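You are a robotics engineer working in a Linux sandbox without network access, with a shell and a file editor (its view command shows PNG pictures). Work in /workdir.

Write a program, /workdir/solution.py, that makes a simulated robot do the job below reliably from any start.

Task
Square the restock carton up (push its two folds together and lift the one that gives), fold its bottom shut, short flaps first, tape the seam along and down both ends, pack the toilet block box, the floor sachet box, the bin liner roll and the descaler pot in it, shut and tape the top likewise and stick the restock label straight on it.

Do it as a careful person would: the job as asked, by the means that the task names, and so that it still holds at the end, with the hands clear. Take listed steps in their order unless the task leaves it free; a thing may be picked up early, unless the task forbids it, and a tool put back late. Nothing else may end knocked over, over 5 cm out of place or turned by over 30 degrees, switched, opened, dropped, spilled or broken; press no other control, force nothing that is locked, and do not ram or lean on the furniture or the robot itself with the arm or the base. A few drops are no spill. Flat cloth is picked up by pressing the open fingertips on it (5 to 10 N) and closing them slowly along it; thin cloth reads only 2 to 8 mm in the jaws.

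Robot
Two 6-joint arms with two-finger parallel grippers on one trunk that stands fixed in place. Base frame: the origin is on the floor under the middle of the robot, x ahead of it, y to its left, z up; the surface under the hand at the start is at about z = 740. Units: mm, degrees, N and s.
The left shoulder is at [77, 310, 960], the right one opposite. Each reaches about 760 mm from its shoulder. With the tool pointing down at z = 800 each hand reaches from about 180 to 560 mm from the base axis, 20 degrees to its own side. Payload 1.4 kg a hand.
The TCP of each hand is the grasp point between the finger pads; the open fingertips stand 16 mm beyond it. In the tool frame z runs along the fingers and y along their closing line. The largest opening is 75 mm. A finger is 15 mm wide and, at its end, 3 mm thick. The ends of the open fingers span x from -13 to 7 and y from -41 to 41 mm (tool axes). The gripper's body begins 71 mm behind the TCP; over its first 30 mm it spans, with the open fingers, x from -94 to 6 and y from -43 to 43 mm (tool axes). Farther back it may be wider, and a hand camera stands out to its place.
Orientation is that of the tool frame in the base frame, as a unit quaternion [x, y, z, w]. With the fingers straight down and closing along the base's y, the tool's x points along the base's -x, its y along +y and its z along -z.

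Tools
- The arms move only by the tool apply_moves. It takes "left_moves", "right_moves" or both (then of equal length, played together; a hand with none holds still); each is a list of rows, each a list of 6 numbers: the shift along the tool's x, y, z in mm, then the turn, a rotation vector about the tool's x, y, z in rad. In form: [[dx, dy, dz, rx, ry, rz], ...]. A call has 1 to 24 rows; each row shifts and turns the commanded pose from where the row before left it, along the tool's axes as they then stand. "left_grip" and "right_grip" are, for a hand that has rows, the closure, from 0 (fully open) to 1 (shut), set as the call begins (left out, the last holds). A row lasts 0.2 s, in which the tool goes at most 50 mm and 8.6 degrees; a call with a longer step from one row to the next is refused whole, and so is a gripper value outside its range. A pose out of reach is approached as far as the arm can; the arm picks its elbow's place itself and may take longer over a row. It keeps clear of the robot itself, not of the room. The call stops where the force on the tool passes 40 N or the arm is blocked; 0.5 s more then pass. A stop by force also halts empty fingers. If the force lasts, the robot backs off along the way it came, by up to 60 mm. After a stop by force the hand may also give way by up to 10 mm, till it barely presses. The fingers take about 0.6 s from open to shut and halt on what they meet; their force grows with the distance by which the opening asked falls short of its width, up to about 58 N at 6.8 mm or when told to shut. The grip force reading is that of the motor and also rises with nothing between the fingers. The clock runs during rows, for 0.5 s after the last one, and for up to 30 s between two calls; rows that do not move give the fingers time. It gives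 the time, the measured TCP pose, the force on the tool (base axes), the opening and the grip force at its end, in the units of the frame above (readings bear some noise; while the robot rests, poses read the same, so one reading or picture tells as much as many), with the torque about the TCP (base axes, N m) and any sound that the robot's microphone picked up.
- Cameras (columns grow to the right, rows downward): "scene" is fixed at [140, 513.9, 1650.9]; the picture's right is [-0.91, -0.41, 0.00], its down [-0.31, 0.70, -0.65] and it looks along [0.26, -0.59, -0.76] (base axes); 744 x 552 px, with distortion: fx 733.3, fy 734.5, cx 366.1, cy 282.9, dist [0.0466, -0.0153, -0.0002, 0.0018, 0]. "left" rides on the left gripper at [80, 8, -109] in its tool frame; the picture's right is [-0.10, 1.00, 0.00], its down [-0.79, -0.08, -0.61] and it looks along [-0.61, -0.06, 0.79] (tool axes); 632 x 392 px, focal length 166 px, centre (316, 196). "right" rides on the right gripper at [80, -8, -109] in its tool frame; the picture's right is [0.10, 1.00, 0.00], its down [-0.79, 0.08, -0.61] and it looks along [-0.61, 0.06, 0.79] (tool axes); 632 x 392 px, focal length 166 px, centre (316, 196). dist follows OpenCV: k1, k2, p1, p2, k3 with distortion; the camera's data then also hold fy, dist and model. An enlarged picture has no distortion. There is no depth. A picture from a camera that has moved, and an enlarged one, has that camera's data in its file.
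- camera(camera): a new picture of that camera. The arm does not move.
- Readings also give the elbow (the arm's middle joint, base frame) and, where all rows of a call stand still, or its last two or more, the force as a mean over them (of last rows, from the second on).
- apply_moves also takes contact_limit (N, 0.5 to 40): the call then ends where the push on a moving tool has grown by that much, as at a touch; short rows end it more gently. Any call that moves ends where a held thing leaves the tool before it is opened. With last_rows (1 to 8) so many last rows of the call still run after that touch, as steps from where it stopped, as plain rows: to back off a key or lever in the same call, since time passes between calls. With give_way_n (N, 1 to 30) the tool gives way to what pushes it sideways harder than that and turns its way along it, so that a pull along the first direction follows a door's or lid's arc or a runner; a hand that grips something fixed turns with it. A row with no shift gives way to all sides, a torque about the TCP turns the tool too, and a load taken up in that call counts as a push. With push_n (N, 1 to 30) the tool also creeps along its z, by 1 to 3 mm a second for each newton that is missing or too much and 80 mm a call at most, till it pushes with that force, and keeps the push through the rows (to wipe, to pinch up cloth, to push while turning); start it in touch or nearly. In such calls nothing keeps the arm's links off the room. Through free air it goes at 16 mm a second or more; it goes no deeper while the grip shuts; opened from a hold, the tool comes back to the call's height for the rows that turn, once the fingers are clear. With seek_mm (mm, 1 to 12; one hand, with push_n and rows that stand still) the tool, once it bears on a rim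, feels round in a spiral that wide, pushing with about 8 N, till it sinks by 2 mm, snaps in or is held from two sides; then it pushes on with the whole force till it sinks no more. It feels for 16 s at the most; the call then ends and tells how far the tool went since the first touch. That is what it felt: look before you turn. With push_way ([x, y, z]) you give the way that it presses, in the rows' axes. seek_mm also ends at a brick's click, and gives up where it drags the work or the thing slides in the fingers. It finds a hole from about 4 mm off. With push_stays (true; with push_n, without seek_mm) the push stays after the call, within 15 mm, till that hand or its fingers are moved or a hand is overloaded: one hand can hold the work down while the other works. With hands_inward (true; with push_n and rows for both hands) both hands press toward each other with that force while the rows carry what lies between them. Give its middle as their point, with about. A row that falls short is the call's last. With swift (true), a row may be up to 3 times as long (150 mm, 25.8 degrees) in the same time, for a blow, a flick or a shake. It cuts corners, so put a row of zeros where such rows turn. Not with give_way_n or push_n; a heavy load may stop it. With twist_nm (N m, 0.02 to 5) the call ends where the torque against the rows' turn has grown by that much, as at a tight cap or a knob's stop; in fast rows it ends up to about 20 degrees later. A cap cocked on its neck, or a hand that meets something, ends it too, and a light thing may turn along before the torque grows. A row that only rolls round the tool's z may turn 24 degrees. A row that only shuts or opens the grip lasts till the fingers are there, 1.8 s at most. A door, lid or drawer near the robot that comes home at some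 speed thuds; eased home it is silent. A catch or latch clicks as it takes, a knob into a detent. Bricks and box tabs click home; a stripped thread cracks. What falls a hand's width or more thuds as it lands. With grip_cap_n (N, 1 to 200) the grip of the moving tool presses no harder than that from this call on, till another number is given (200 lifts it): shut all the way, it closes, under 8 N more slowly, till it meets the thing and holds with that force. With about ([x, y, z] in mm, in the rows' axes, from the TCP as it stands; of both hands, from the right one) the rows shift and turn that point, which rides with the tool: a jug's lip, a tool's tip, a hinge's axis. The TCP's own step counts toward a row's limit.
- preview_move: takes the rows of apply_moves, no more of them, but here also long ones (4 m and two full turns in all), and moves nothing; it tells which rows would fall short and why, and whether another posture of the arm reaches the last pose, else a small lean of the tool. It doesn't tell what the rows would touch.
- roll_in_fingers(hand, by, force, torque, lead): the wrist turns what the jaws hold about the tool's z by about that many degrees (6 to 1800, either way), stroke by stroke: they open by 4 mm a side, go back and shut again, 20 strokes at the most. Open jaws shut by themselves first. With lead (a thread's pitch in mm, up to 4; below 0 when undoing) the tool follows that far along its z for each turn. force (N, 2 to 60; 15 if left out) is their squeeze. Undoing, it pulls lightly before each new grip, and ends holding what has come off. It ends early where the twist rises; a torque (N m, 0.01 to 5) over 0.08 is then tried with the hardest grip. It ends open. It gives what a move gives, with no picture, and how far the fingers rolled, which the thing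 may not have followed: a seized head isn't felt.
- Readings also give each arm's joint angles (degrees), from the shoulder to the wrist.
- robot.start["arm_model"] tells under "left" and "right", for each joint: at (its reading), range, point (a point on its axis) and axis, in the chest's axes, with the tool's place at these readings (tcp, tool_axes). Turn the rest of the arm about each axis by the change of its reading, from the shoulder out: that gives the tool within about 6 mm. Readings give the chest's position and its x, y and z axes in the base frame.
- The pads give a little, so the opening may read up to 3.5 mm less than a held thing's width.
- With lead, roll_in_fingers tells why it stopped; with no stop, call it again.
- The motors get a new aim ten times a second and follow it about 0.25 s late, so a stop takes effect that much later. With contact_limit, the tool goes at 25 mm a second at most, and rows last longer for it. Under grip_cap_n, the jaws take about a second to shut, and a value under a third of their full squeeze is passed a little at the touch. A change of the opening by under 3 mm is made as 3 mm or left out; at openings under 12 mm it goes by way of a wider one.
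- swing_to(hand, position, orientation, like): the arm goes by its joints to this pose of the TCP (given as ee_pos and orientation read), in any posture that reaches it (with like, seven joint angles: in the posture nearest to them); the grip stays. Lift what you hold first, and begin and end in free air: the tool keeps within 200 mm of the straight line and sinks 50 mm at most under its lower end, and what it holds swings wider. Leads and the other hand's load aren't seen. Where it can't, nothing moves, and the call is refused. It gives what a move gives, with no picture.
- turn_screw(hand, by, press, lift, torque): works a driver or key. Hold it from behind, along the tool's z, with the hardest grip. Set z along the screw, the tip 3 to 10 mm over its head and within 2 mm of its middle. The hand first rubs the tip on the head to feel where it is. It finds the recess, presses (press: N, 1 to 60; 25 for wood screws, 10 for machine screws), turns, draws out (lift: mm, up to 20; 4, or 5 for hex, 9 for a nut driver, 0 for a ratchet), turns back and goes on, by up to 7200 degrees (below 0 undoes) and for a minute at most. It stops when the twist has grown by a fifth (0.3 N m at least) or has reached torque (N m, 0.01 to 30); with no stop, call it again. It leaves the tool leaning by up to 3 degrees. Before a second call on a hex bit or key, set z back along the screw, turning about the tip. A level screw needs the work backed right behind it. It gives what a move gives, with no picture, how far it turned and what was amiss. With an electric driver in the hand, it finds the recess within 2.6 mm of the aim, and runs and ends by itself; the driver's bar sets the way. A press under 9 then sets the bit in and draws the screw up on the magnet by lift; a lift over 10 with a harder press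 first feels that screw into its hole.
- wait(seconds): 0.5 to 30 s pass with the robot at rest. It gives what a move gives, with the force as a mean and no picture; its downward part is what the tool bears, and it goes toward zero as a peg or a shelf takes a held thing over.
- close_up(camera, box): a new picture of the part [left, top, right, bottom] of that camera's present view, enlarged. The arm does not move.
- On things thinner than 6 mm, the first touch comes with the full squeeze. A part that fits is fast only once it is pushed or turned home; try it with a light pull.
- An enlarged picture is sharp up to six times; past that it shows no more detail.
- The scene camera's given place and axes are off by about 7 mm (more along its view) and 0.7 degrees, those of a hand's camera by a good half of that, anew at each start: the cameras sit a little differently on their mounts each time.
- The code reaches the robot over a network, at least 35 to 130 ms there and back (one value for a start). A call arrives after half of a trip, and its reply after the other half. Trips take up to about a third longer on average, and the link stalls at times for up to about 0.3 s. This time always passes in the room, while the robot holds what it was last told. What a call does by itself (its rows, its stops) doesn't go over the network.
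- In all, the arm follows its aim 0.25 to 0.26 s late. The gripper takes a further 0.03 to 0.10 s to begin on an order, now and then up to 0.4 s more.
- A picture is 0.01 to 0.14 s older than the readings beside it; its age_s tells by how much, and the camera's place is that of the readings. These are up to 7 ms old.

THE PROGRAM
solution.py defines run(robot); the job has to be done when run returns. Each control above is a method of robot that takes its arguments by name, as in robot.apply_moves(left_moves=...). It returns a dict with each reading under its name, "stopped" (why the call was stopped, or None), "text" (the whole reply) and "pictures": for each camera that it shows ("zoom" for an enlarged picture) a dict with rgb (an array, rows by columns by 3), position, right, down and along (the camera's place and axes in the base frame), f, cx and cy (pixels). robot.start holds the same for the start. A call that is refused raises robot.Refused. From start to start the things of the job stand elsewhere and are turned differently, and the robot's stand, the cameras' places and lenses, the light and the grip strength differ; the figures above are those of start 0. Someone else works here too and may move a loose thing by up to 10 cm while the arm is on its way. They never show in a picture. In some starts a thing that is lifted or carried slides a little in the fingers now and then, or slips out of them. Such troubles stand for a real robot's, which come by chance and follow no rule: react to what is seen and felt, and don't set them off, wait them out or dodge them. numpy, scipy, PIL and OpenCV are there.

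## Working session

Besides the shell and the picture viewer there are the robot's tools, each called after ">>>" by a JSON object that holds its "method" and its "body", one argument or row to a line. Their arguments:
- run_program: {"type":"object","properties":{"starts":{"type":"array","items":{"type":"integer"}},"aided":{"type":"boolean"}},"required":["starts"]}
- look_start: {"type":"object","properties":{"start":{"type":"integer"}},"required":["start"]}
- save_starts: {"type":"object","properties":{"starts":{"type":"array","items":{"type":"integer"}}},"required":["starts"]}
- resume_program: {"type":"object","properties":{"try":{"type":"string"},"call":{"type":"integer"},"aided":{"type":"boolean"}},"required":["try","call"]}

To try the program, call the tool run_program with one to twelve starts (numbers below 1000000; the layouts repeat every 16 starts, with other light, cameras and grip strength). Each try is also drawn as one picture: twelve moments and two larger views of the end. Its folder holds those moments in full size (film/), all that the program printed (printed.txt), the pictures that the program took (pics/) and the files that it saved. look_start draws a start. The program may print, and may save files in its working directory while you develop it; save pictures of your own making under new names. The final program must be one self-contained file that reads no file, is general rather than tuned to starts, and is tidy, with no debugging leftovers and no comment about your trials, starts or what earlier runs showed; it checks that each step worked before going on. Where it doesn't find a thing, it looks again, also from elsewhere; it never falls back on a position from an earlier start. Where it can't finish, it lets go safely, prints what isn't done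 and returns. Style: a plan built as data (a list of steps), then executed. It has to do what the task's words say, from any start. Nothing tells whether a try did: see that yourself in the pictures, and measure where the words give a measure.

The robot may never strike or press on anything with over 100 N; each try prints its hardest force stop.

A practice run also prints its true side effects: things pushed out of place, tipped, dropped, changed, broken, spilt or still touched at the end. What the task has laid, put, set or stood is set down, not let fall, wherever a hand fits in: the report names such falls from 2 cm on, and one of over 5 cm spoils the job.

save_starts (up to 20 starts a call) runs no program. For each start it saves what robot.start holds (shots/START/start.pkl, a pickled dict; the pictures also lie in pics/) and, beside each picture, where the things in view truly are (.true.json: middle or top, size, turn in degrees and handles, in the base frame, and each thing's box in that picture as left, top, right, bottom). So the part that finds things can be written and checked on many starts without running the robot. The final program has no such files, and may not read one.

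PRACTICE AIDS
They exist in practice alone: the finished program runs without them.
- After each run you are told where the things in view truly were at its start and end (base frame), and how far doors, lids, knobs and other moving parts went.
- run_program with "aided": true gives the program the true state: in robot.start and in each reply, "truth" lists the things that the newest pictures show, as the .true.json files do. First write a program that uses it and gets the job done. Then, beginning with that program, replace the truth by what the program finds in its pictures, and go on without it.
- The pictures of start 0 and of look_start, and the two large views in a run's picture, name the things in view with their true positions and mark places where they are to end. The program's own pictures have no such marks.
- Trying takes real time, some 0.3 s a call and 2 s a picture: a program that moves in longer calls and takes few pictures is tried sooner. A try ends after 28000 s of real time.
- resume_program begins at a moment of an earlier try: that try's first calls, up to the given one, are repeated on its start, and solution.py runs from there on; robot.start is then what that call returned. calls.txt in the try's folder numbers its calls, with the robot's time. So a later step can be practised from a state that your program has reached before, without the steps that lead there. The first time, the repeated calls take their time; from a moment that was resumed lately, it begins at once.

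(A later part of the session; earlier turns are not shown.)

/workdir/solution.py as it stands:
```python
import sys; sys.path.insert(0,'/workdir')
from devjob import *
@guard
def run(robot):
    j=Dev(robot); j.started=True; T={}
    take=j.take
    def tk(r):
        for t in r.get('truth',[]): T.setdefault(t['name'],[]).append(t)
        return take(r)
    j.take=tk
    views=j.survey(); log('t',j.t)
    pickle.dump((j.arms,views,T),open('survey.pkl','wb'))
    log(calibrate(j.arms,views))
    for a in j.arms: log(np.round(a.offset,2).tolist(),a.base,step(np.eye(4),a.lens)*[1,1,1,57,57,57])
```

```bash
cd /workdir && for r in 011 012 013; do echo "#### $r"; cat runs/${r}_start0/solution.py | cut -c1-240; cut -c1-200 runs/${r}_start0/log.txt | head -44; done
```

```text
#### 011
import sys; sys.path.insert(0,'/workdir')
from dev import *
def run(robot):
    g=Rig(robot,('/workdir/runs/010_start0',14)); C=np.array([420,-220,790.])
    RL=frame([0.25,-.45,-.8],[-1,0,0]); RR=frame([0.25,.35,-.85],[-1,0,0])
    for dz in (5,5,5,10,10,10):
        g.shift('right',[0,0,dz],step=3); g.rep(f'lift')
        g.zoom_at('scene',C,600); g.carton()
lift #15 l tip [420. -19. 749.] m-c [ 0. -7.  6.] F [-3. 28.  4.] w 0.0
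lift #15 r tip [ 422. -416.  747.] m-c [ 2.  8. -3.] F [  1. -27.  -2.] w 0.0
     :[421, -131, 742, -90, 0] backB:0 backT:0 backW:178 frontB:0 frontT:0 leftB:0 leftT:0 leftW:2 [423.0, -301.0, 752.0]
lift #17 l tip [420. -19. 749.] m-c [ 0. -7.  6.] F [-3. 28.  4.] w 0.0
lift #17 r tip [ 424. -416.  752.] m-c [ 4.  8. -3.] F [ -0. -26.  -2.] w 0.0
     :[422, -131, 744, -89, 1] backB:0 backT:0 backW:178 frontB:0 frontT:0 leftB:0 leftT:0 leftW:2 [424.0, -301.0, 756.0]
lift #19 l tip [420. -19. 749.] m-c [ 0. -7.  6.] F [-3. 27.  3.] w 0.0
lift #19 r tip [ 425. -415.  759.] m-c [ 5.  9. -1.] F [ -2. -23.  -1.] w 0.0
     :[422, -131, 746, -89, 2] backB:0 backT:0 backW:178 frontB:0 frontT:0 leftB:0 leftT:0 leftW:2 [425.0, -301.0, 761.0]
lift #21 l tip [420. -19. 749.] m-c [ 0. -7.  6.] F [-2. 28.  3.] w 0.0
lift #21 r tip [ 426. -415.  771.] m-c [6. 9. 1.] F [  0. -25.  -2.] w 0.0
     :[422, -131, 749, -89, 4] backB:0 backT:0 backW:178 frontB:0 frontT:0 leftB:0 leftT:0 leftW:2 [425.0, -300.0, 770.0]
lift #23 l tip [420. -19. 749.] m-c [ 0. -7.  6.] F [-3. 27.  3.] w 0.0
lift #23 r tip [ 425. -414.  783.] m-c [ 5. 10.  3.] F [  1. -24.  -1.] w 0.0
     :[422, -131, 752, -89, 5] backB:0 backT:0 backW:178 frontB:0 frontT:0 leftB:0 leftT:0 leftW:2 [424.0, -299.0, 778.0]
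lift #25 l tip [420. -19. 749.] m-c [ 0. -7.  6.] F [-3. 28.  3.] w 0.0
lift #25 r tip [ 424. -413.  794.] m-c [ 4. 11.  4.] F [ -1. -24.   0.] w 0.0
     :[422, -131, 756, -89, 7] backB:0 backT:0 backW:178 frontB:0 frontT:0 leftB:0 leftT:0 leftW:2 [424.0, -298.0, 785.0]
#### 012
import sys; sys.path.insert(0,'/workdir')
from dev import *
def run(robot):
    g=Rig(robot); C=np.array([420,-220,790.])
    RL=frame([0.25,-.45,-.8],[-1,0,0]); RR=frame([0.25,.35,-.85],[-1,0,0])
    g.path({'left':[tip([400,20,900],RL),tip([420,5,770],RL)],'right':[tip([400,-450,900],RR),tip([420,-440,770],RR)]},grip={'left':1,'right':1})
    Z=np.zeros(3)
    for zr in (748,750,752,754):
        g.path({'left':[tip([420,5,743],RL)],'right':[tip([420,-440,zr],RR)]},step=8)
        g.path({'left':[tip([420,-12,743],RL)],'right':[tip([420,-424,zr],RR)]},step=8); g.rep(f'in {zr}')
        g.zoom_at('right',[420,-425,750],60);g.zoom_at('left',[420,-15,745],60)
        g.path({h:[g.cmd[h]] for h in SIDE},push={'left':np.array([0,-22,-2.]),'right':np.array([0,22,0.])}); g.rep(f'F')
        g.shift('right',[0,0,15],step=3); g.rep(f'lift')
        g.zoom_at('scene',C,600); g.carton()
        if g.truth['restock carton back wall']['now']<175: break
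        g.shift('right',[0,0,-15],step=5)
        g.path({h:[g.cmd[h]] for h in SIDE},push={'left':Z,'right':Z})
in 748 #3 l tip [419. -10. 745.] m-c [-1.  2.  2.] F [0. 2. 2.] w 0.0
in 748 #3 r tip [ 419. -425.  745.] m-c [-1. -1. -3.] F [ 6. -4. -3.] w 0.0
F #6 l tip [419. -17. 748.] m-c [-1. -5.  5.] F [-2. 22.  3.] w 0.0
F #6 r tip [ 419. -418.  747.] m-c [-1.  6. -1.] F [ -0. -20.  -1.] w 0.0
lift #7 l tip [419. -17. 747.] m-c [-1. -5.  4.] F [-1. 22.  4.] w 0.0
lift #7 r tip [ 424. -417.  762.] m-c [ 4.  7. -1.] F [  0. -20.  -1.] w 0.0
     :[422, -131, 746, -89, 2] backB:0 backT:0 backW:178 frontB:0 frontT:0 leftB:0 leftT:0 leftW:2 [425.0, -301.0, 762.0]
in 750 #12 l tip [421. -10. 745.] m-c [1. 2. 2.] F [-4.  5.  3.] w 0.0
in 750 #12 r tip [ 419. -425.  748.] m-c [-1. -1. -2.] F [ 6. -4. -3.] w 0.0
F #15 l tip [421. -17. 747.] m-c [ 1. -5.  4.] F [-1. 21.  6.] w 0.0
F #15 r tip [ 420. -418.  749.] m-c [-0.  6. -1.] F [ -0. -20.  -0.] w 0.0
lift #16 l tip [421. -17. 748.] m-c [ 1. -5.  5.] F [-2. 22.  3.] w 0.0
lift #16 r tip [ 424. -418.  764.] m-c [ 4.  6. -1.] F [ -2. -19.  -1.] w 0.0
     :[424, -131, 746, -88, 2] backB:0 backT:0 backW:178 frontB:0 frontT:0 leftB:0 leftT:0 leftW:2 [430.0, -300.0, 762.0]
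in 752 #21 l tip [423. -11. 745.] m-c [3. 1. 2.] F [-3.  3.  3.] w 0.0
in 752 #21 r tip [ 418. -425.  750.] m-c [-2. -1. -2.] F [ 7. -6. -3.] w 0.0
F #24 l tip [423. -17. 748.] m-c [ 3. -5.  5.] F [-2. 22.  3.] w 0.0
F #24 r tip [ 420. -418.  752.] m-c [-0.  6.  0.] F [  0. -21.  -0.] w 0.0
lift #25 l tip [423. -17. 748.] m-c [ 3. -5.  5.] F [-2. 21.  2.] w 0.0
lift #25 r tip [ 423. -417.  768.] m-c [3. 7. 1.] F [ -0. -19.  -1.] w 0.0
     :[426, -131, 742, -88, 0] backB:0 backT:0 backW:172 frontB:0 frontT:0 leftB:0 leftT:0 leftW:7 [431.0, -300.0, 767.0]
#### 013
import sys; sys.path.insert(0,'/workdir')
from dev import *
def run(robot):
    g=Rig(robot,('/workdir/runs/012_start0',26)); C=np.array([420,-170,820.])
    RL=frame([0.25,-.45,-.8],[-1,0,0]); RR=frame([0.25,.35,-.85],[-1,0,0])
    A=np.array([420,-11,744.])
    def P(a): return np.array([423,-251-173*np.cos(np.radians(a)),746+173*np.sin(np.radians(a))])
    for a0,a1,F in ((7,20,10),(20,45,6),(45,70,5),(70,90,5),(90,100,5)):
        u=unit(A-P(a1))
        g.path({'left':[g.cmd['left']]*6,'right':[tip(P(a),RR) for a in np.linspace(a0,a1,7)[1:]]},push={'left':np.array([0,-F*u[1],-2]),'right':F*u})
        g.rep(f'arc{a1}'); g.zoom_at('scene',C,600); g.carton()
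    g.shift('right',[0,-100,20],step=15,push={'right':np.zeros(3)});g.zoom_at('scene',C,600); g.carton()
    g.take(g.r.wait(seconds=10));g.zoom_at('scene',C,600); g.carton()
arc20 #27 l tip [422. -14. 746.] m-c [ 2. -2.  3.] F [-1. 10.  4.] w 0.0
arc20 #27 r tip [ 423. -413.  800.] m-c [-0.  1. -5.] F [ 1. -9. -2.] w 0.0
     :[426, -132, 742, -88, 0] backB:0 backW:161 frontB:0 frontT:0 leftB:0 leftT:0 leftW:18 rightB:0 [431.0, -293.0, 800.0]
arc45 #29 l tip [422. -13. 745.] m-c [ 2. -1.  2.] F [0. 7. 5.] w 0.0
arc45 #29 r tip [ 424. -372.  867.] m-c [ 1.  1. -1.] F [ 3. -7.  3.] w 0.0
     :[427, -132, 742, -88, 0] backB:0 backT:0 backW:134 frontB:0 frontT:0 leftB:0 leftT:0 leftW:45 rightB:0 [431.0, -251.0, 867.0]
arc70 #31 l tip [422. -13. 745.] m-c [ 2. -1.  2.] F [-2.  5.  4.] w 0.0
arc70 #31 r tip [ 421. -304.  908.] m-c [-2.  6. -0.] F [ 8. -7.  3.] w 0.0
     :[427, -134, 743, -88, 0] backB:0 backT:0 backW:106 frontB:0 frontT:0 leftB:0 leftT:0 leftW:73 rightB:0 [428.0, -182.0, 909.0]
arc90 #33 l tip [422. -13. 745.] m-c [ 2. -1.  2.] F [-3.  6.  3.] w 0.0
arc90 #33 r tip [ 418. -243.  916.] m-c [-5.  8. -3.] F [ 7. -4.  2.] w 0.0
     :[426, -135, 743, -88, 1] backB:0 backW:85 frontB:0 frontT:0 leftB:0 leftT:0 leftW:95 rightB:0 rightT:0 [426.0, -121.0, 916.0]
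arc100 #35 l tip [422. -13. 745.] m-c [ 2. -1.  2.] F [-2.  3.  3.] w 0.0
arc100 #35 r tip [ 414. -223.  909.] m-c [-9. -2. -7.] F [ 3. -4.  0.] w 0.0
     :[425, -153, 745, -89, 2] backB:0 backT:0 backW:70 leftB:0 leftT:0 leftW:109 rightB:0 rightT:0 rightW:109 [424.0, -102.0, 911.0]
     :[423, -143, 742, -89, 0] backB:0 backT:0 backW:142 frontB:0 frontT:0 leftB:0 leftT:0 leftW:37 rightB:0 [424.0, -278.0, 849.0]
     :[423, -144, 742, -89, 0] backB:0 backT:0 backW:143 frontB:0 frontT:0 leftB:0 leftT:0 leftW:36 rightB:0 [424.0, -281.0, 846.0]
```

```bash
cd /workdir && ls && wc -l *.py && cat core.py
```

```text
__pycache__
align.py
ba.py
c1.py
c2.py
c3.py
c4.py
carton.py
carve.py
chk.py
core.py
d1.py
d10.py
d11.py
d12.py
d13.py
d14.py
d2.py
d3.py
d4.py
d5.py
d6.py
d7.py
d8.py
d9.py
dev.py
devjob.py
dry.py
dry0.py
fit1.py
fit2.py
geo.py
ghost.py
job.py
kin.py
last.sh
lay.py
ov.py
p1.py
p2.py
p3.py
p4.py
p5.py
pba.py
pics
runs
sfm.py
shots
sight.py
solution.py
start0
sv
v
vis.py
    37 align.py
    39 ba.py
    26 c1.py
    51 c2.py
    16 c3.py
     7 c4.py
    80 carton.py
    24 carve.py
    19 chk.py
   394 core.py
    24 d1.py
    10 d10.py
    33 d11.py
     7 d12.py
    14 d13.py
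    10 d14.py
    13 d2.py
    11 d3.py
    12 d4.py
    13 d5.py
    22 d6.py
    19 d7.py
    21 d8.py
    29 d9.py
   123 dev.py
    88 devjob.py
    26 dry.py
    21 dry0.py
    36 fit1.py
    17 fit2.py
    68 geo.py
    23 ghost.py
   380 job.py
    57 kin.py
    13 lay.py
    13 ov.py
    17 p1.py
    21 p2.py
    22 p3.py
    16 p4.py
     6 p5.py
    34 pba.py
    74 sfm.py
   309 sight.py
    14 solution.py
    30 vis.py
  2339 total
import cv2
import numpy as np
from scipy import ndimage, optimize, sparse, spatial
from scipy.spatial.transform import Rotation

UP = np.array([0.0, 0.0, 1.0])
NONE = np.zeros(3)
TABLE = 740.0


class Failed(Exception):
    """A step did not work."""


# ---------------------------------------------------------------- geometry

def unit(v):
    v = np.asarray(v, float)
    return v / np.linalg.norm(v, axis=-1, keepdims=True)


def cos(deg):
    return np.cos(np.radians(deg))


def sin(deg):
    return np.sin(np.radians(deg))


def wrap(deg, period=360):
    return (deg + period / 2) % period - period / 2


def level(heading):
    """Horizontal unit vector(s) with this heading."""
    return np.stack([cos(heading), sin(heading), 0.0 * np.asarray(heading)], -1)


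def heading(v):
    return np.degrees(np.arctan2(v[..., 1], v[..., 0]))


def spin(axis, deg):
    """Rotation matrices about an axis."""
    vectors = unit(axis) * np.radians(deg)[..., None]
    return Rotation.from_rotvec(vectors.reshape(-1, 3)).as_matrix().reshape(vectors.shape + (3,))


def axes(z, x):
    """Rotation whose z is given and whose x is as near as can be to the one given."""
    z, x = np.broadcast_arrays(unit(z), x)
    y = unit(np.cross(z, x))
    return np.stack([np.cross(y, z), y, z], -1)


def leaning(head, tilt, roll):
    """Fingers down, then leaning by `tilt` toward the heading `head`, rolled about their own line."""
    return spin(UP, head) @ spin([0, -1, 0], tilt) @ np.diag([-1.0, 1, -1]) @ spin(UP, roll)


def grid(*values):
    return [v.ravel() for v in np.meshgrid(*values, indexing='ij')]


def pose(point, R=np.eye(3), at=NONE):
    """Pose(s) with orientation R that put the local point `at` on `point`."""
    origin = point - (R @ np.asarray(at, float)[..., None])[..., 0]
    T = np.zeros(origin.shape[:-1] + (4, 4))
    T[..., :3, :3], T[..., :3, 3], T[..., 3, 3] = R, origin, 1
    return T


def place(T, points):
    return np.asarray(points, float) @ np.swapaxes(T[..., :3, :3], -1, -2) + (
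        T[..., :3, 3] if np.ndim(points) == 1 else T[..., None, :3, 3])


def shifted(T, by):
    return pose(T[..., :3, 3] + by, T[..., :3, :3])


def step(A, B):
    """Shift and rotation vector that lead from pose A to pose B, in A's axes."""
    D = np.linalg.inv(A) @ B
    return np.r_[D[:3, 3], Rotation.from_matrix(D[:3, :3]).as_rotvec()]


def motion(steps):
    """Pose(s) for a shift and a rotation vector."""
    return pose(steps[..., :3], Rotation.from_rotvec(steps[..., 3:]).as_matrix())


def between(A, B, t):
    return A @ motion(step(A, B) * t)


def pieces(A, B, mm, deg):
    """How many steps of this length and angle it takes from A to B."""
    s = step(A, B)
    return int(np.ceil(max(np.linalg.norm(s[:3]) / mm, np.degrees(np.linalg.norm(s[3:])) / deg, 1)))


def block(T, size, centre=NONE):
    """An obstacle: a box of this size about a point of the frame T."""
    return place(T, centre), T[:3, :3], np.asarray(size) / 2


def clearance(centres, radii, obstacles):
    """Smallest gap between spheres and obstacles, which are blocks or (centres, radii) of spheres."""
    c = centres.astype(np.float32)
    gap = np.full(c.shape[:-1], 999, np.float32)
    for obstacle in obstacles:
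        parts = [np.asarray(part, np.float32) for part in obstacle]
        if len(parts) == 3:
            d = np.abs((c - parts[0]) @ parts[1]) - parts[2]
            out = np.maximum(d, 0)
            deep = np.maximum(np.maximum(d[..., 0], d[..., 1]), d[..., 2])
            gap = np.minimum(gap, np.sqrt(np.einsum('...i,...i', out, out)) + np.minimum(deep, 0))
        else:
            d = (c * c).sum(-1)[..., None] - 2 * c @ parts[0].T + (parts[0] ** 2).sum(-1)
            gap = np.minimum(gap, (np.sqrt(np.maximum(d, 0)) - parts[1]).min(-1))
    return (gap - radii).min(-1)


# ---------------------------------------------------------------- arms

LOW = np.array([-148, -88, 2, -88, 2, -118.0])
HIGH = np.array([173, 118, 175, 88, 178, 118.0])
UPPER, FORE, FORE_BEND, WRIST, HAND, HAND_ASIDE = 264.0, 252.3, 13.76, 73.8, 166.4, 44.2
FRICTION = np.array([0.26, 0.72, 0.5, 0.45, 0.45, 0.35])        # degrees by which a joint trails
STIFFNESS = np.array([80, 80, 80, 11.5, 11.5, 11.0])            # N m per radian
SWEEP = np.array([8, 8, 6, 4, 3, 2.5])                          # mm that a degree sweeps
TIP = np.array([-1.0, 0.0, 13.0])
FINGER = [(-4, 12, 3), (2, 12, 3), (-14, 0, 4), (2, 0, 4), (-23, -10, 5), (2, -10, 5), (-31, -20, 6.5),
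          (-14, -20, 6.5), (1, -20, 6.5), (-42, -30, 8.5), (0, -30, 8.5), (-54, -40, 11), (-28, -40, 11),
          (-1, -40, 11), (-80, -60, 16), (-44, -60, 16), (-6, -60, 16)]
TRUNK = block(pose([0, 0, 895]), (250, 800, 40))
NOTHING = np.zeros((0, 4))


def stances(apart=12):
    """Orientations of a hand, evenly spread from pointing down to a little above level."""
    head, tilt = np.transpose([(head, tilt) for tilt in range(0, 100, apart)
                               for head in np.linspace(0, 360, int(360 / apart * sin(tilt)) + 1, endpoint=False)])
    return (leaning(head, tilt, 0.0)[:, None] @ spin(UP, np.arange(0, 360, apart))).reshape(-1, 3, 3)


STANCES = stances()
TURNS, NEIGHBOURS = spatial.cKDTree(STANCES.reshape(-1, 9)).query(STANCES.reshape(-1, 9), 20)
TURNS = 8 * TURNS ** 2


class Arm:
    """Shape, kinematics and state of one arm. Poses are true ones: the readings, corrected."""

    def __init__(self, name):
        self.name, self.side = name, 1 if name == 'left' else -1
        self.offset, self.base, self.lens = np.zeros(6), np.zeros(3), np.eye(4)
        self.held, self.weight = NOTHING, (0.0, NONE)
        self.point, self.push, self.lead = TIP, NONE, np.zeros(6)
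        self.read = self.sent = self.aim = self.width = self.force = self.tint = None

    def links(self, q, true=True):
        """Shoulder, elbow, wrist joints and tool pose for these joint angles."""
        out, across = level(-self.side * q[..., 0]), level(90 - self.side * q[..., 0])

        def along(deg):
            return sin(deg)[..., None] * out + cos(deg)[..., None] * UP

        pitch, yaw, roll = q[..., 1:4].sum(-1), self.side * (q[..., 4:5] - 90), -self.side * q[..., 5:6]
        shoulder = np.array([60, 300 * self.side, 960]) + self.base * true + 20 * out
        elbow = shoulder + UPPER * along(q[..., 1])
        knuckle = elbow + FORE * along(q[..., 1] + q[..., 2] - FORE_BEND)
        wrist = knuckle + WRIST * along(pitch)
        z, n = along(pitch) * cos(yaw) + across * sin(yaw), along(pitch - 90)
        x = -n * cos(roll) - np.cross(z, n) * sin(roll)
        return shoulder, elbow, knuckle, wrist, pose(wrist + HAND * z + HAND_ASIDE * x, axes(z, x))

    def tool(self, q, true=True):
        return self.links(q, true)[-1]

    def joints(self, T, true=True):
        """Joint angles for tool poses, and how far inside their ranges they are."""
        x, z = T[..., :3, 0], T[..., :3, 2]
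        w = T[..., :3, 3] - HAND * z - HAND_ASIDE * x - [60, 300 * self.side, 960] - self.base * true
        turn = heading(w)
        pitch = np.degrees(np.arctan2((z * level(turn)).sum(-1), z[..., 2]))
        pitch = wrap(pitch - 110) + 110
        yaw = np.degrees(np.arcsin(np.clip((z * level(turn + 90)).sum(-1), -1, 1)))
        r = np.hypot(w[..., 0], w[..., 1]) - 20 - WRIST * sin(pitch)
        h = w[..., 2] - WRIST * cos(pitch)
        span = np.hypot(r, h)
        bend = np.degrees(np.arccos(np.clip((span ** 2 - UPPER ** 2 - FORE ** 2) / (2 * UPPER * FORE), -1, 1)))
        lift = np.degrees(np.arctan2(r, h) - np.arctan2(FORE * sin(bend), UPPER + FORE * cos(bend)))
        m = cos(pitch)[..., None] * level(turn) - sin(pitch)[..., None] * UP
        roll = np.degrees(np.arctan2((np.cross(m, x) * z).sum(-1), (m * x).sum(-1)))
        q = np.stack([-self.side * turn, lift, bend + FORE_BEND, pitch - lift - bend - FORE_BEND,
                      90 + self.side * yaw, -self.side * roll], -1)
        room = np.minimum(q - LOW - self.offset.clip(0), HIGH + self.offset.clip(None, 0) - q).min(-1)
        return q, np.minimum(room, (UPPER + FORE - span) / 1.5)

    @property
    def q(self):
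        return self.read + self.offset

    @property
    def now(self):
        return self.tool(self.q)

    @property
    def tip(self):
        return place(self.now, TIP)

    def flex(self, q, force, at):
        """Degrees by which the joints give when the tool's point `at` exerts this force."""
        points = place(self.tool(q + np.r_[np.zeros((1, 6)), np.eye(6) * 0.01]), at)
        return np.degrees((points[1:] - points[0]) @ force / np.radians(10) / STIFFNESS)

    def hand(self, width=None, bare=0):
        """Spheres (x, y, z, r) that fill the gripper and its load, less `bare` mm of the fingertips."""
        half = (self.width if width is None else width) / 2
        balls = [(x, s * (half + min(r * (0.5 if z > 5 else 0.9), 10)), z, r)
                 for x, z, r in FINGER for s in (1, -1) if z <= 15 - bare]
        balls += [(x, y, -82, 22) for x in (-76, -44, -12) for y in (-22, 22)]
        balls += [(-44, 0, -112, 31), (-44, 0, -140, 31), (87, 8 * self.side, -123, 21)]
        balls += [(x, 8 * self.side, -127, 9) for x in (10, 35, 58)]
        return np.r_[balls, self.held]

    def spheres(self, q, hand):
        shoulder, elbow, knuckle, wrist, T = self.links(q)
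        out = level(-self.side * q[..., 0])
        over_elbow, over_wrist = (sin(pitch) * UP - cos(pitch) * out
                                  for pitch in (q[..., 1:3].sum(-1)[..., None], q[..., 1:4].sum(-1)[..., None]))
        bend, motor = elbow + 60 * over_elbow, wrist + 70 * over_wrist
        limbs = [shoulder + (elbow - shoulder) * t for t in (0.4, 0.7, 1)]
        limbs += [bend + (knuckle - bend) * t for t in (0.1, 0.3, 0.5, 0.75, 1)]
        limbs += [(knuckle + motor) / 2, motor, wrist]
        centres = np.concatenate([np.stack(limbs, -2), place(T, hand[:, :3])], -2)
        return centres, np.r_[45, 45, 50, 48, 42, 40, 38, 42, 40, 40, 38, hand[:, 3]]

    def body(self, T=None, width=None, berth=32):
        """The arm as an obstacle, where it is or with its tool at T."""
        centres, radii = self.spheres(self.q if T is None else self.joints(T)[0], self.hand(width))
        more = np.where(radii >= 16, berth, radii)
        more[len(radii) - len(self.held):] = 10
        return centres, radii + more

    def rate(self, tracks, obstacles, hand):
        """Score candidate tracks (N, K, 4, 4) by joint room and by clearance; 0 is just feasible.

        `obstacles` holds one list for each of the K moments."""
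        q, room = self.joints(tracks)
        jump = np.abs(np.diff(q, axis=1)).max((1, 2), initial=0)
        room = np.minimum(room.min(1), 70 - jump)
        gap = np.full(len(tracks), 25.0)
        for k in np.argsort(np.abs(np.linspace(-1, 1, tracks.shape[1])))[::-1]:
            alive = (room > 0) & (gap > -10)
            if alive.any():
                gap[alive] = np.minimum(gap[alive], clearance(*self.spheres(q[alive, k], hand), obstacles[k]))
        return np.minimum(room / 15, np.where(room > 0, gap / 12, -1))

    def stroke(self, points, obstacles, hand, liking=0):
        """Poses that lead the fingertip through the points, turning the hand as little as room allows."""
        tracks = pose(np.asarray(points)[:, None], STANCES, TIP)
        scores = np.array([self.rate(T[:, None], [near], hand) for T, near in zip(tracks, obstacles)])
        costs = np.where(scores > 0, 1 / scores.clip(0.02, 1.5) ** 2, 1e4 - scores) - liking
        total, back = costs[0], []
        for cost in costs[1:]:
            ways = total[NEIGHBOURS] + TURNS
            back.append(NEIGHBOURS[np.arange(len(ways)), ways.argmin(1)])
            total = ways.min(1) + cost
        picks = [total.argmin()]
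        for before in back[::-1]:
            picks.insert(0, before[picks[0]])
        moments = np.arange(len(picks))
        return tracks[moments, picks], scores[moments, picks].min()

    def route(self, goal, obstacles, hand, want=25):
        """Tool poses along a free way through joint space, found on a random road map."""
        ends = np.array([self.joints(self.aim)[0], self.joints(goal)[0]])
        tight = clearance(*self.spheres(ends, hand), obstacles) - 3
        random = np.random.default_rng(0)

        def free(q):
            away = np.linalg.norm((q[:, None] - ends) * SWEEP, axis=-1)
            return clearance(*self.spheres(q, hand), obstacles) >= (tight + away / 12).min(1).clip(None, want)

        def line(a, b, mm):
            return np.linspace(a, b, int(np.linalg.norm((b - a) * SWEEP) / mm) + 2)

        for count in (0, 200, 600):
            about = ends[0] + random.uniform(-0.5, 1.5, (count, 1)).clip(0, 1) * (ends[1] - ends[0])
            nodes = about + random.normal(size=(count, 6)) * random.uniform(15, 170, (count, 1)) / SWEEP
            nodes = nodes.clip(LOW + [8, 8, 35, 10, 14, 10], HIGH - [8, 8, 8, 10, 14, 10])
            nodes = np.r_[ends, nodes[free(nodes) & (np.abs(self.joints(self.tool(nodes))[0] - nodes) < 1).all(1)]]
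            cost = np.linalg.norm((nodes[:, None] - nodes) * SWEEP, axis=-1) + 40
            good = set()
            for _ in range(400):
                before = sparse.csgraph.dijkstra(cost, indices=1, return_predecessors=True)[1]
                if before[0] < 0:
                    break
                chain = [0]
                while chain[-1] != 1:
                    chain.append(before[chain[-1]])
                for edge in zip(chain, chain[1:]):
                    if edge not in good and not free(line(*nodes[list(edge)], 14)).all():
                        cost[edge] = cost[edge[::-1]] = 0
                        break
                    good.add(edge)
                else:
                    way = [line(nodes[a], nodes[b], 30)[1:] for a, b in zip(chain, chain[1:])]
                    return list(self.tool(np.concatenate(way)))
        raise Failed(f'no free way for the {self.name} arm')


class Rig:
    """Moves the soft arms along true poses, leading the joints by their friction and their load."""

    def __init__(self, robot):
        self.robot = robot
        self.left, self.right = self.arms = Arm('left'), Arm('right')
        self.take(robot.start)
        for arm in self.arms:
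            self.rest(arm)

    def take(self, reply):
        for arm in self.arms:
            if arm.name + '_ee_pos' in reply:
                R = Rotation.from_quat(reply[arm.name + '_orientation']).as_matrix()
                arm.read = arm.joints(pose(reply[arm.name + '_ee_pos'], R), true=False)[0]
                arm.width = reply[arm.name + '_gripper_width']
                arm.force = np.array(reply[arm.name + '_contact_force'])
        return reply

    def other(self, arm):
        return self.right if arm is self.left else self.left

    @staticmethod
    def rest(arm):
        arm.aim, arm.sent, arm.lead, arm.push = arm.now, arm.tool(arm.read, true=False), np.zeros(6), NONE

    def move(self, tracks, push=None, width=None, mm=32, deg=6, **options):
        """Lead the arms together through their poses, ramping to the given pushes (N)."""
        push, width = push or {}, width or {}
        tracks = {arm: np.r_[[arm.aim], np.reshape(track, (-1, 4, 4))] for arm, track in tracks.items()}
        legs = len(next(iter(tracks.values()))) - 1
        pushes = {arm: np.r_[[arm.push], push[arm]] if np.ndim(push.get(arm)) == 2
                  else np.linspace(arm.push, push.get(arm, arm.push), legs + 1) for arm in tracks}
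        counts = [max(max(pieces(*tracks[arm][k:k + 2], mm, deg), int(np.ptp(pushes[arm][k:k + 2], axis=0).max() / 2))
                      for arm in tracks) for k in range(legs)]
        plans = {arm: self.commands(arm, tracks[arm], pushes[arm], counts) for arm in tracks}
        rows = [{arm: plan[0] for arm, plan in plans.items()}]
        for k in range(1, sum(counts) + 1):
            n = max(pieces(plan[k - 1][0], plan[k][0], 48, 8.3) for plan in plans.values())
            rows += [{arm: (between(plan[k - 1][0], plan[k][0], (i + 1) / n), *plan[k][1:])
                      for arm, plan in plans.items()} for i in range(n)]
        for first in range(0, len(rows) - 1, 24):
            part, call = rows[first:first + 25], dict(options)
            for arm in tracks:
                call[arm.name + '_moves'] = [step(a[arm][0], b[arm][0]).tolist() for a, b in zip(part, part[1:])]
                if arm in width:
                    call[arm.name + '_grip'] = 1 - width[arm] / 75
                arm.sent, arm.aim, arm.lead, arm.push = part[-1][arm]
            reply = self.take(self.robot.apply_moves(**call))
            if reply['stopped'] or 'out of reach' in reply['text']:
                for arm in tracks:
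                    self.rest(arm)
                raise Failed(f"the robot stopped: {reply['stopped'] or 'a pose was out of reach'}")

    @staticmethod
    def commands(arm, track, pushes, counts):
        """(pose to send, true aim, friction lead, push) for each row of a track."""
        aims = [between(track[k], track[k + 1], (i + 1) / n) for k, n in enumerate(counts) for i in range(n)]
        forces = np.concatenate([np.linspace(pushes[k], pushes[k + 1], n + 1)[1:] for k, n in enumerate(counts)])
        qs, room = arm.joints(np.array([arm.aim] + aims))
        if room[1:].min() < min(room[0], 0) - 4:
            raise Failed(f'a pose is out of reach of the {arm.name} arm')
        plan = [(arm.sent, arm.aim, arm.lead, arm.push)]
        for aim, q, moved, force in zip(aims, qs[1:], np.diff(qs, axis=0), forces):
            lead = np.clip(plan[-1][2] + 2 * moved, -FRICTION, FRICTION)
            give = arm.flex(q, force, arm.point) + arm.flex(q, UP * arm.weight[0], arm.weight[1])
            order = np.clip(q - arm.offset + lead + give, LOW + 0.3, HIGH - 0.3)
            plan.append((arm.tool(order, true=False), aim, lead, force))
        return plan

    def go(self, arm, track, push=None, width=None, **options):
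        self.move({arm: track}, None if push is None else {arm: np.asarray(push, float)},
                  None if width is None else {arm: width}, **options)

    def travel(self, arm, goal, obstacles, width=None):
        """Go to a pose through free air."""
        hand = np.r_[arm.hand(), arm.hand(width)] if width is not None else arm.hand()
        way = arm.route(goal, [*obstacles, TRUNK, self.other(arm).body(berth=45)], hand)
        self.go(arm, way, push=NONE, width=width, mm=40, deg=7)
```

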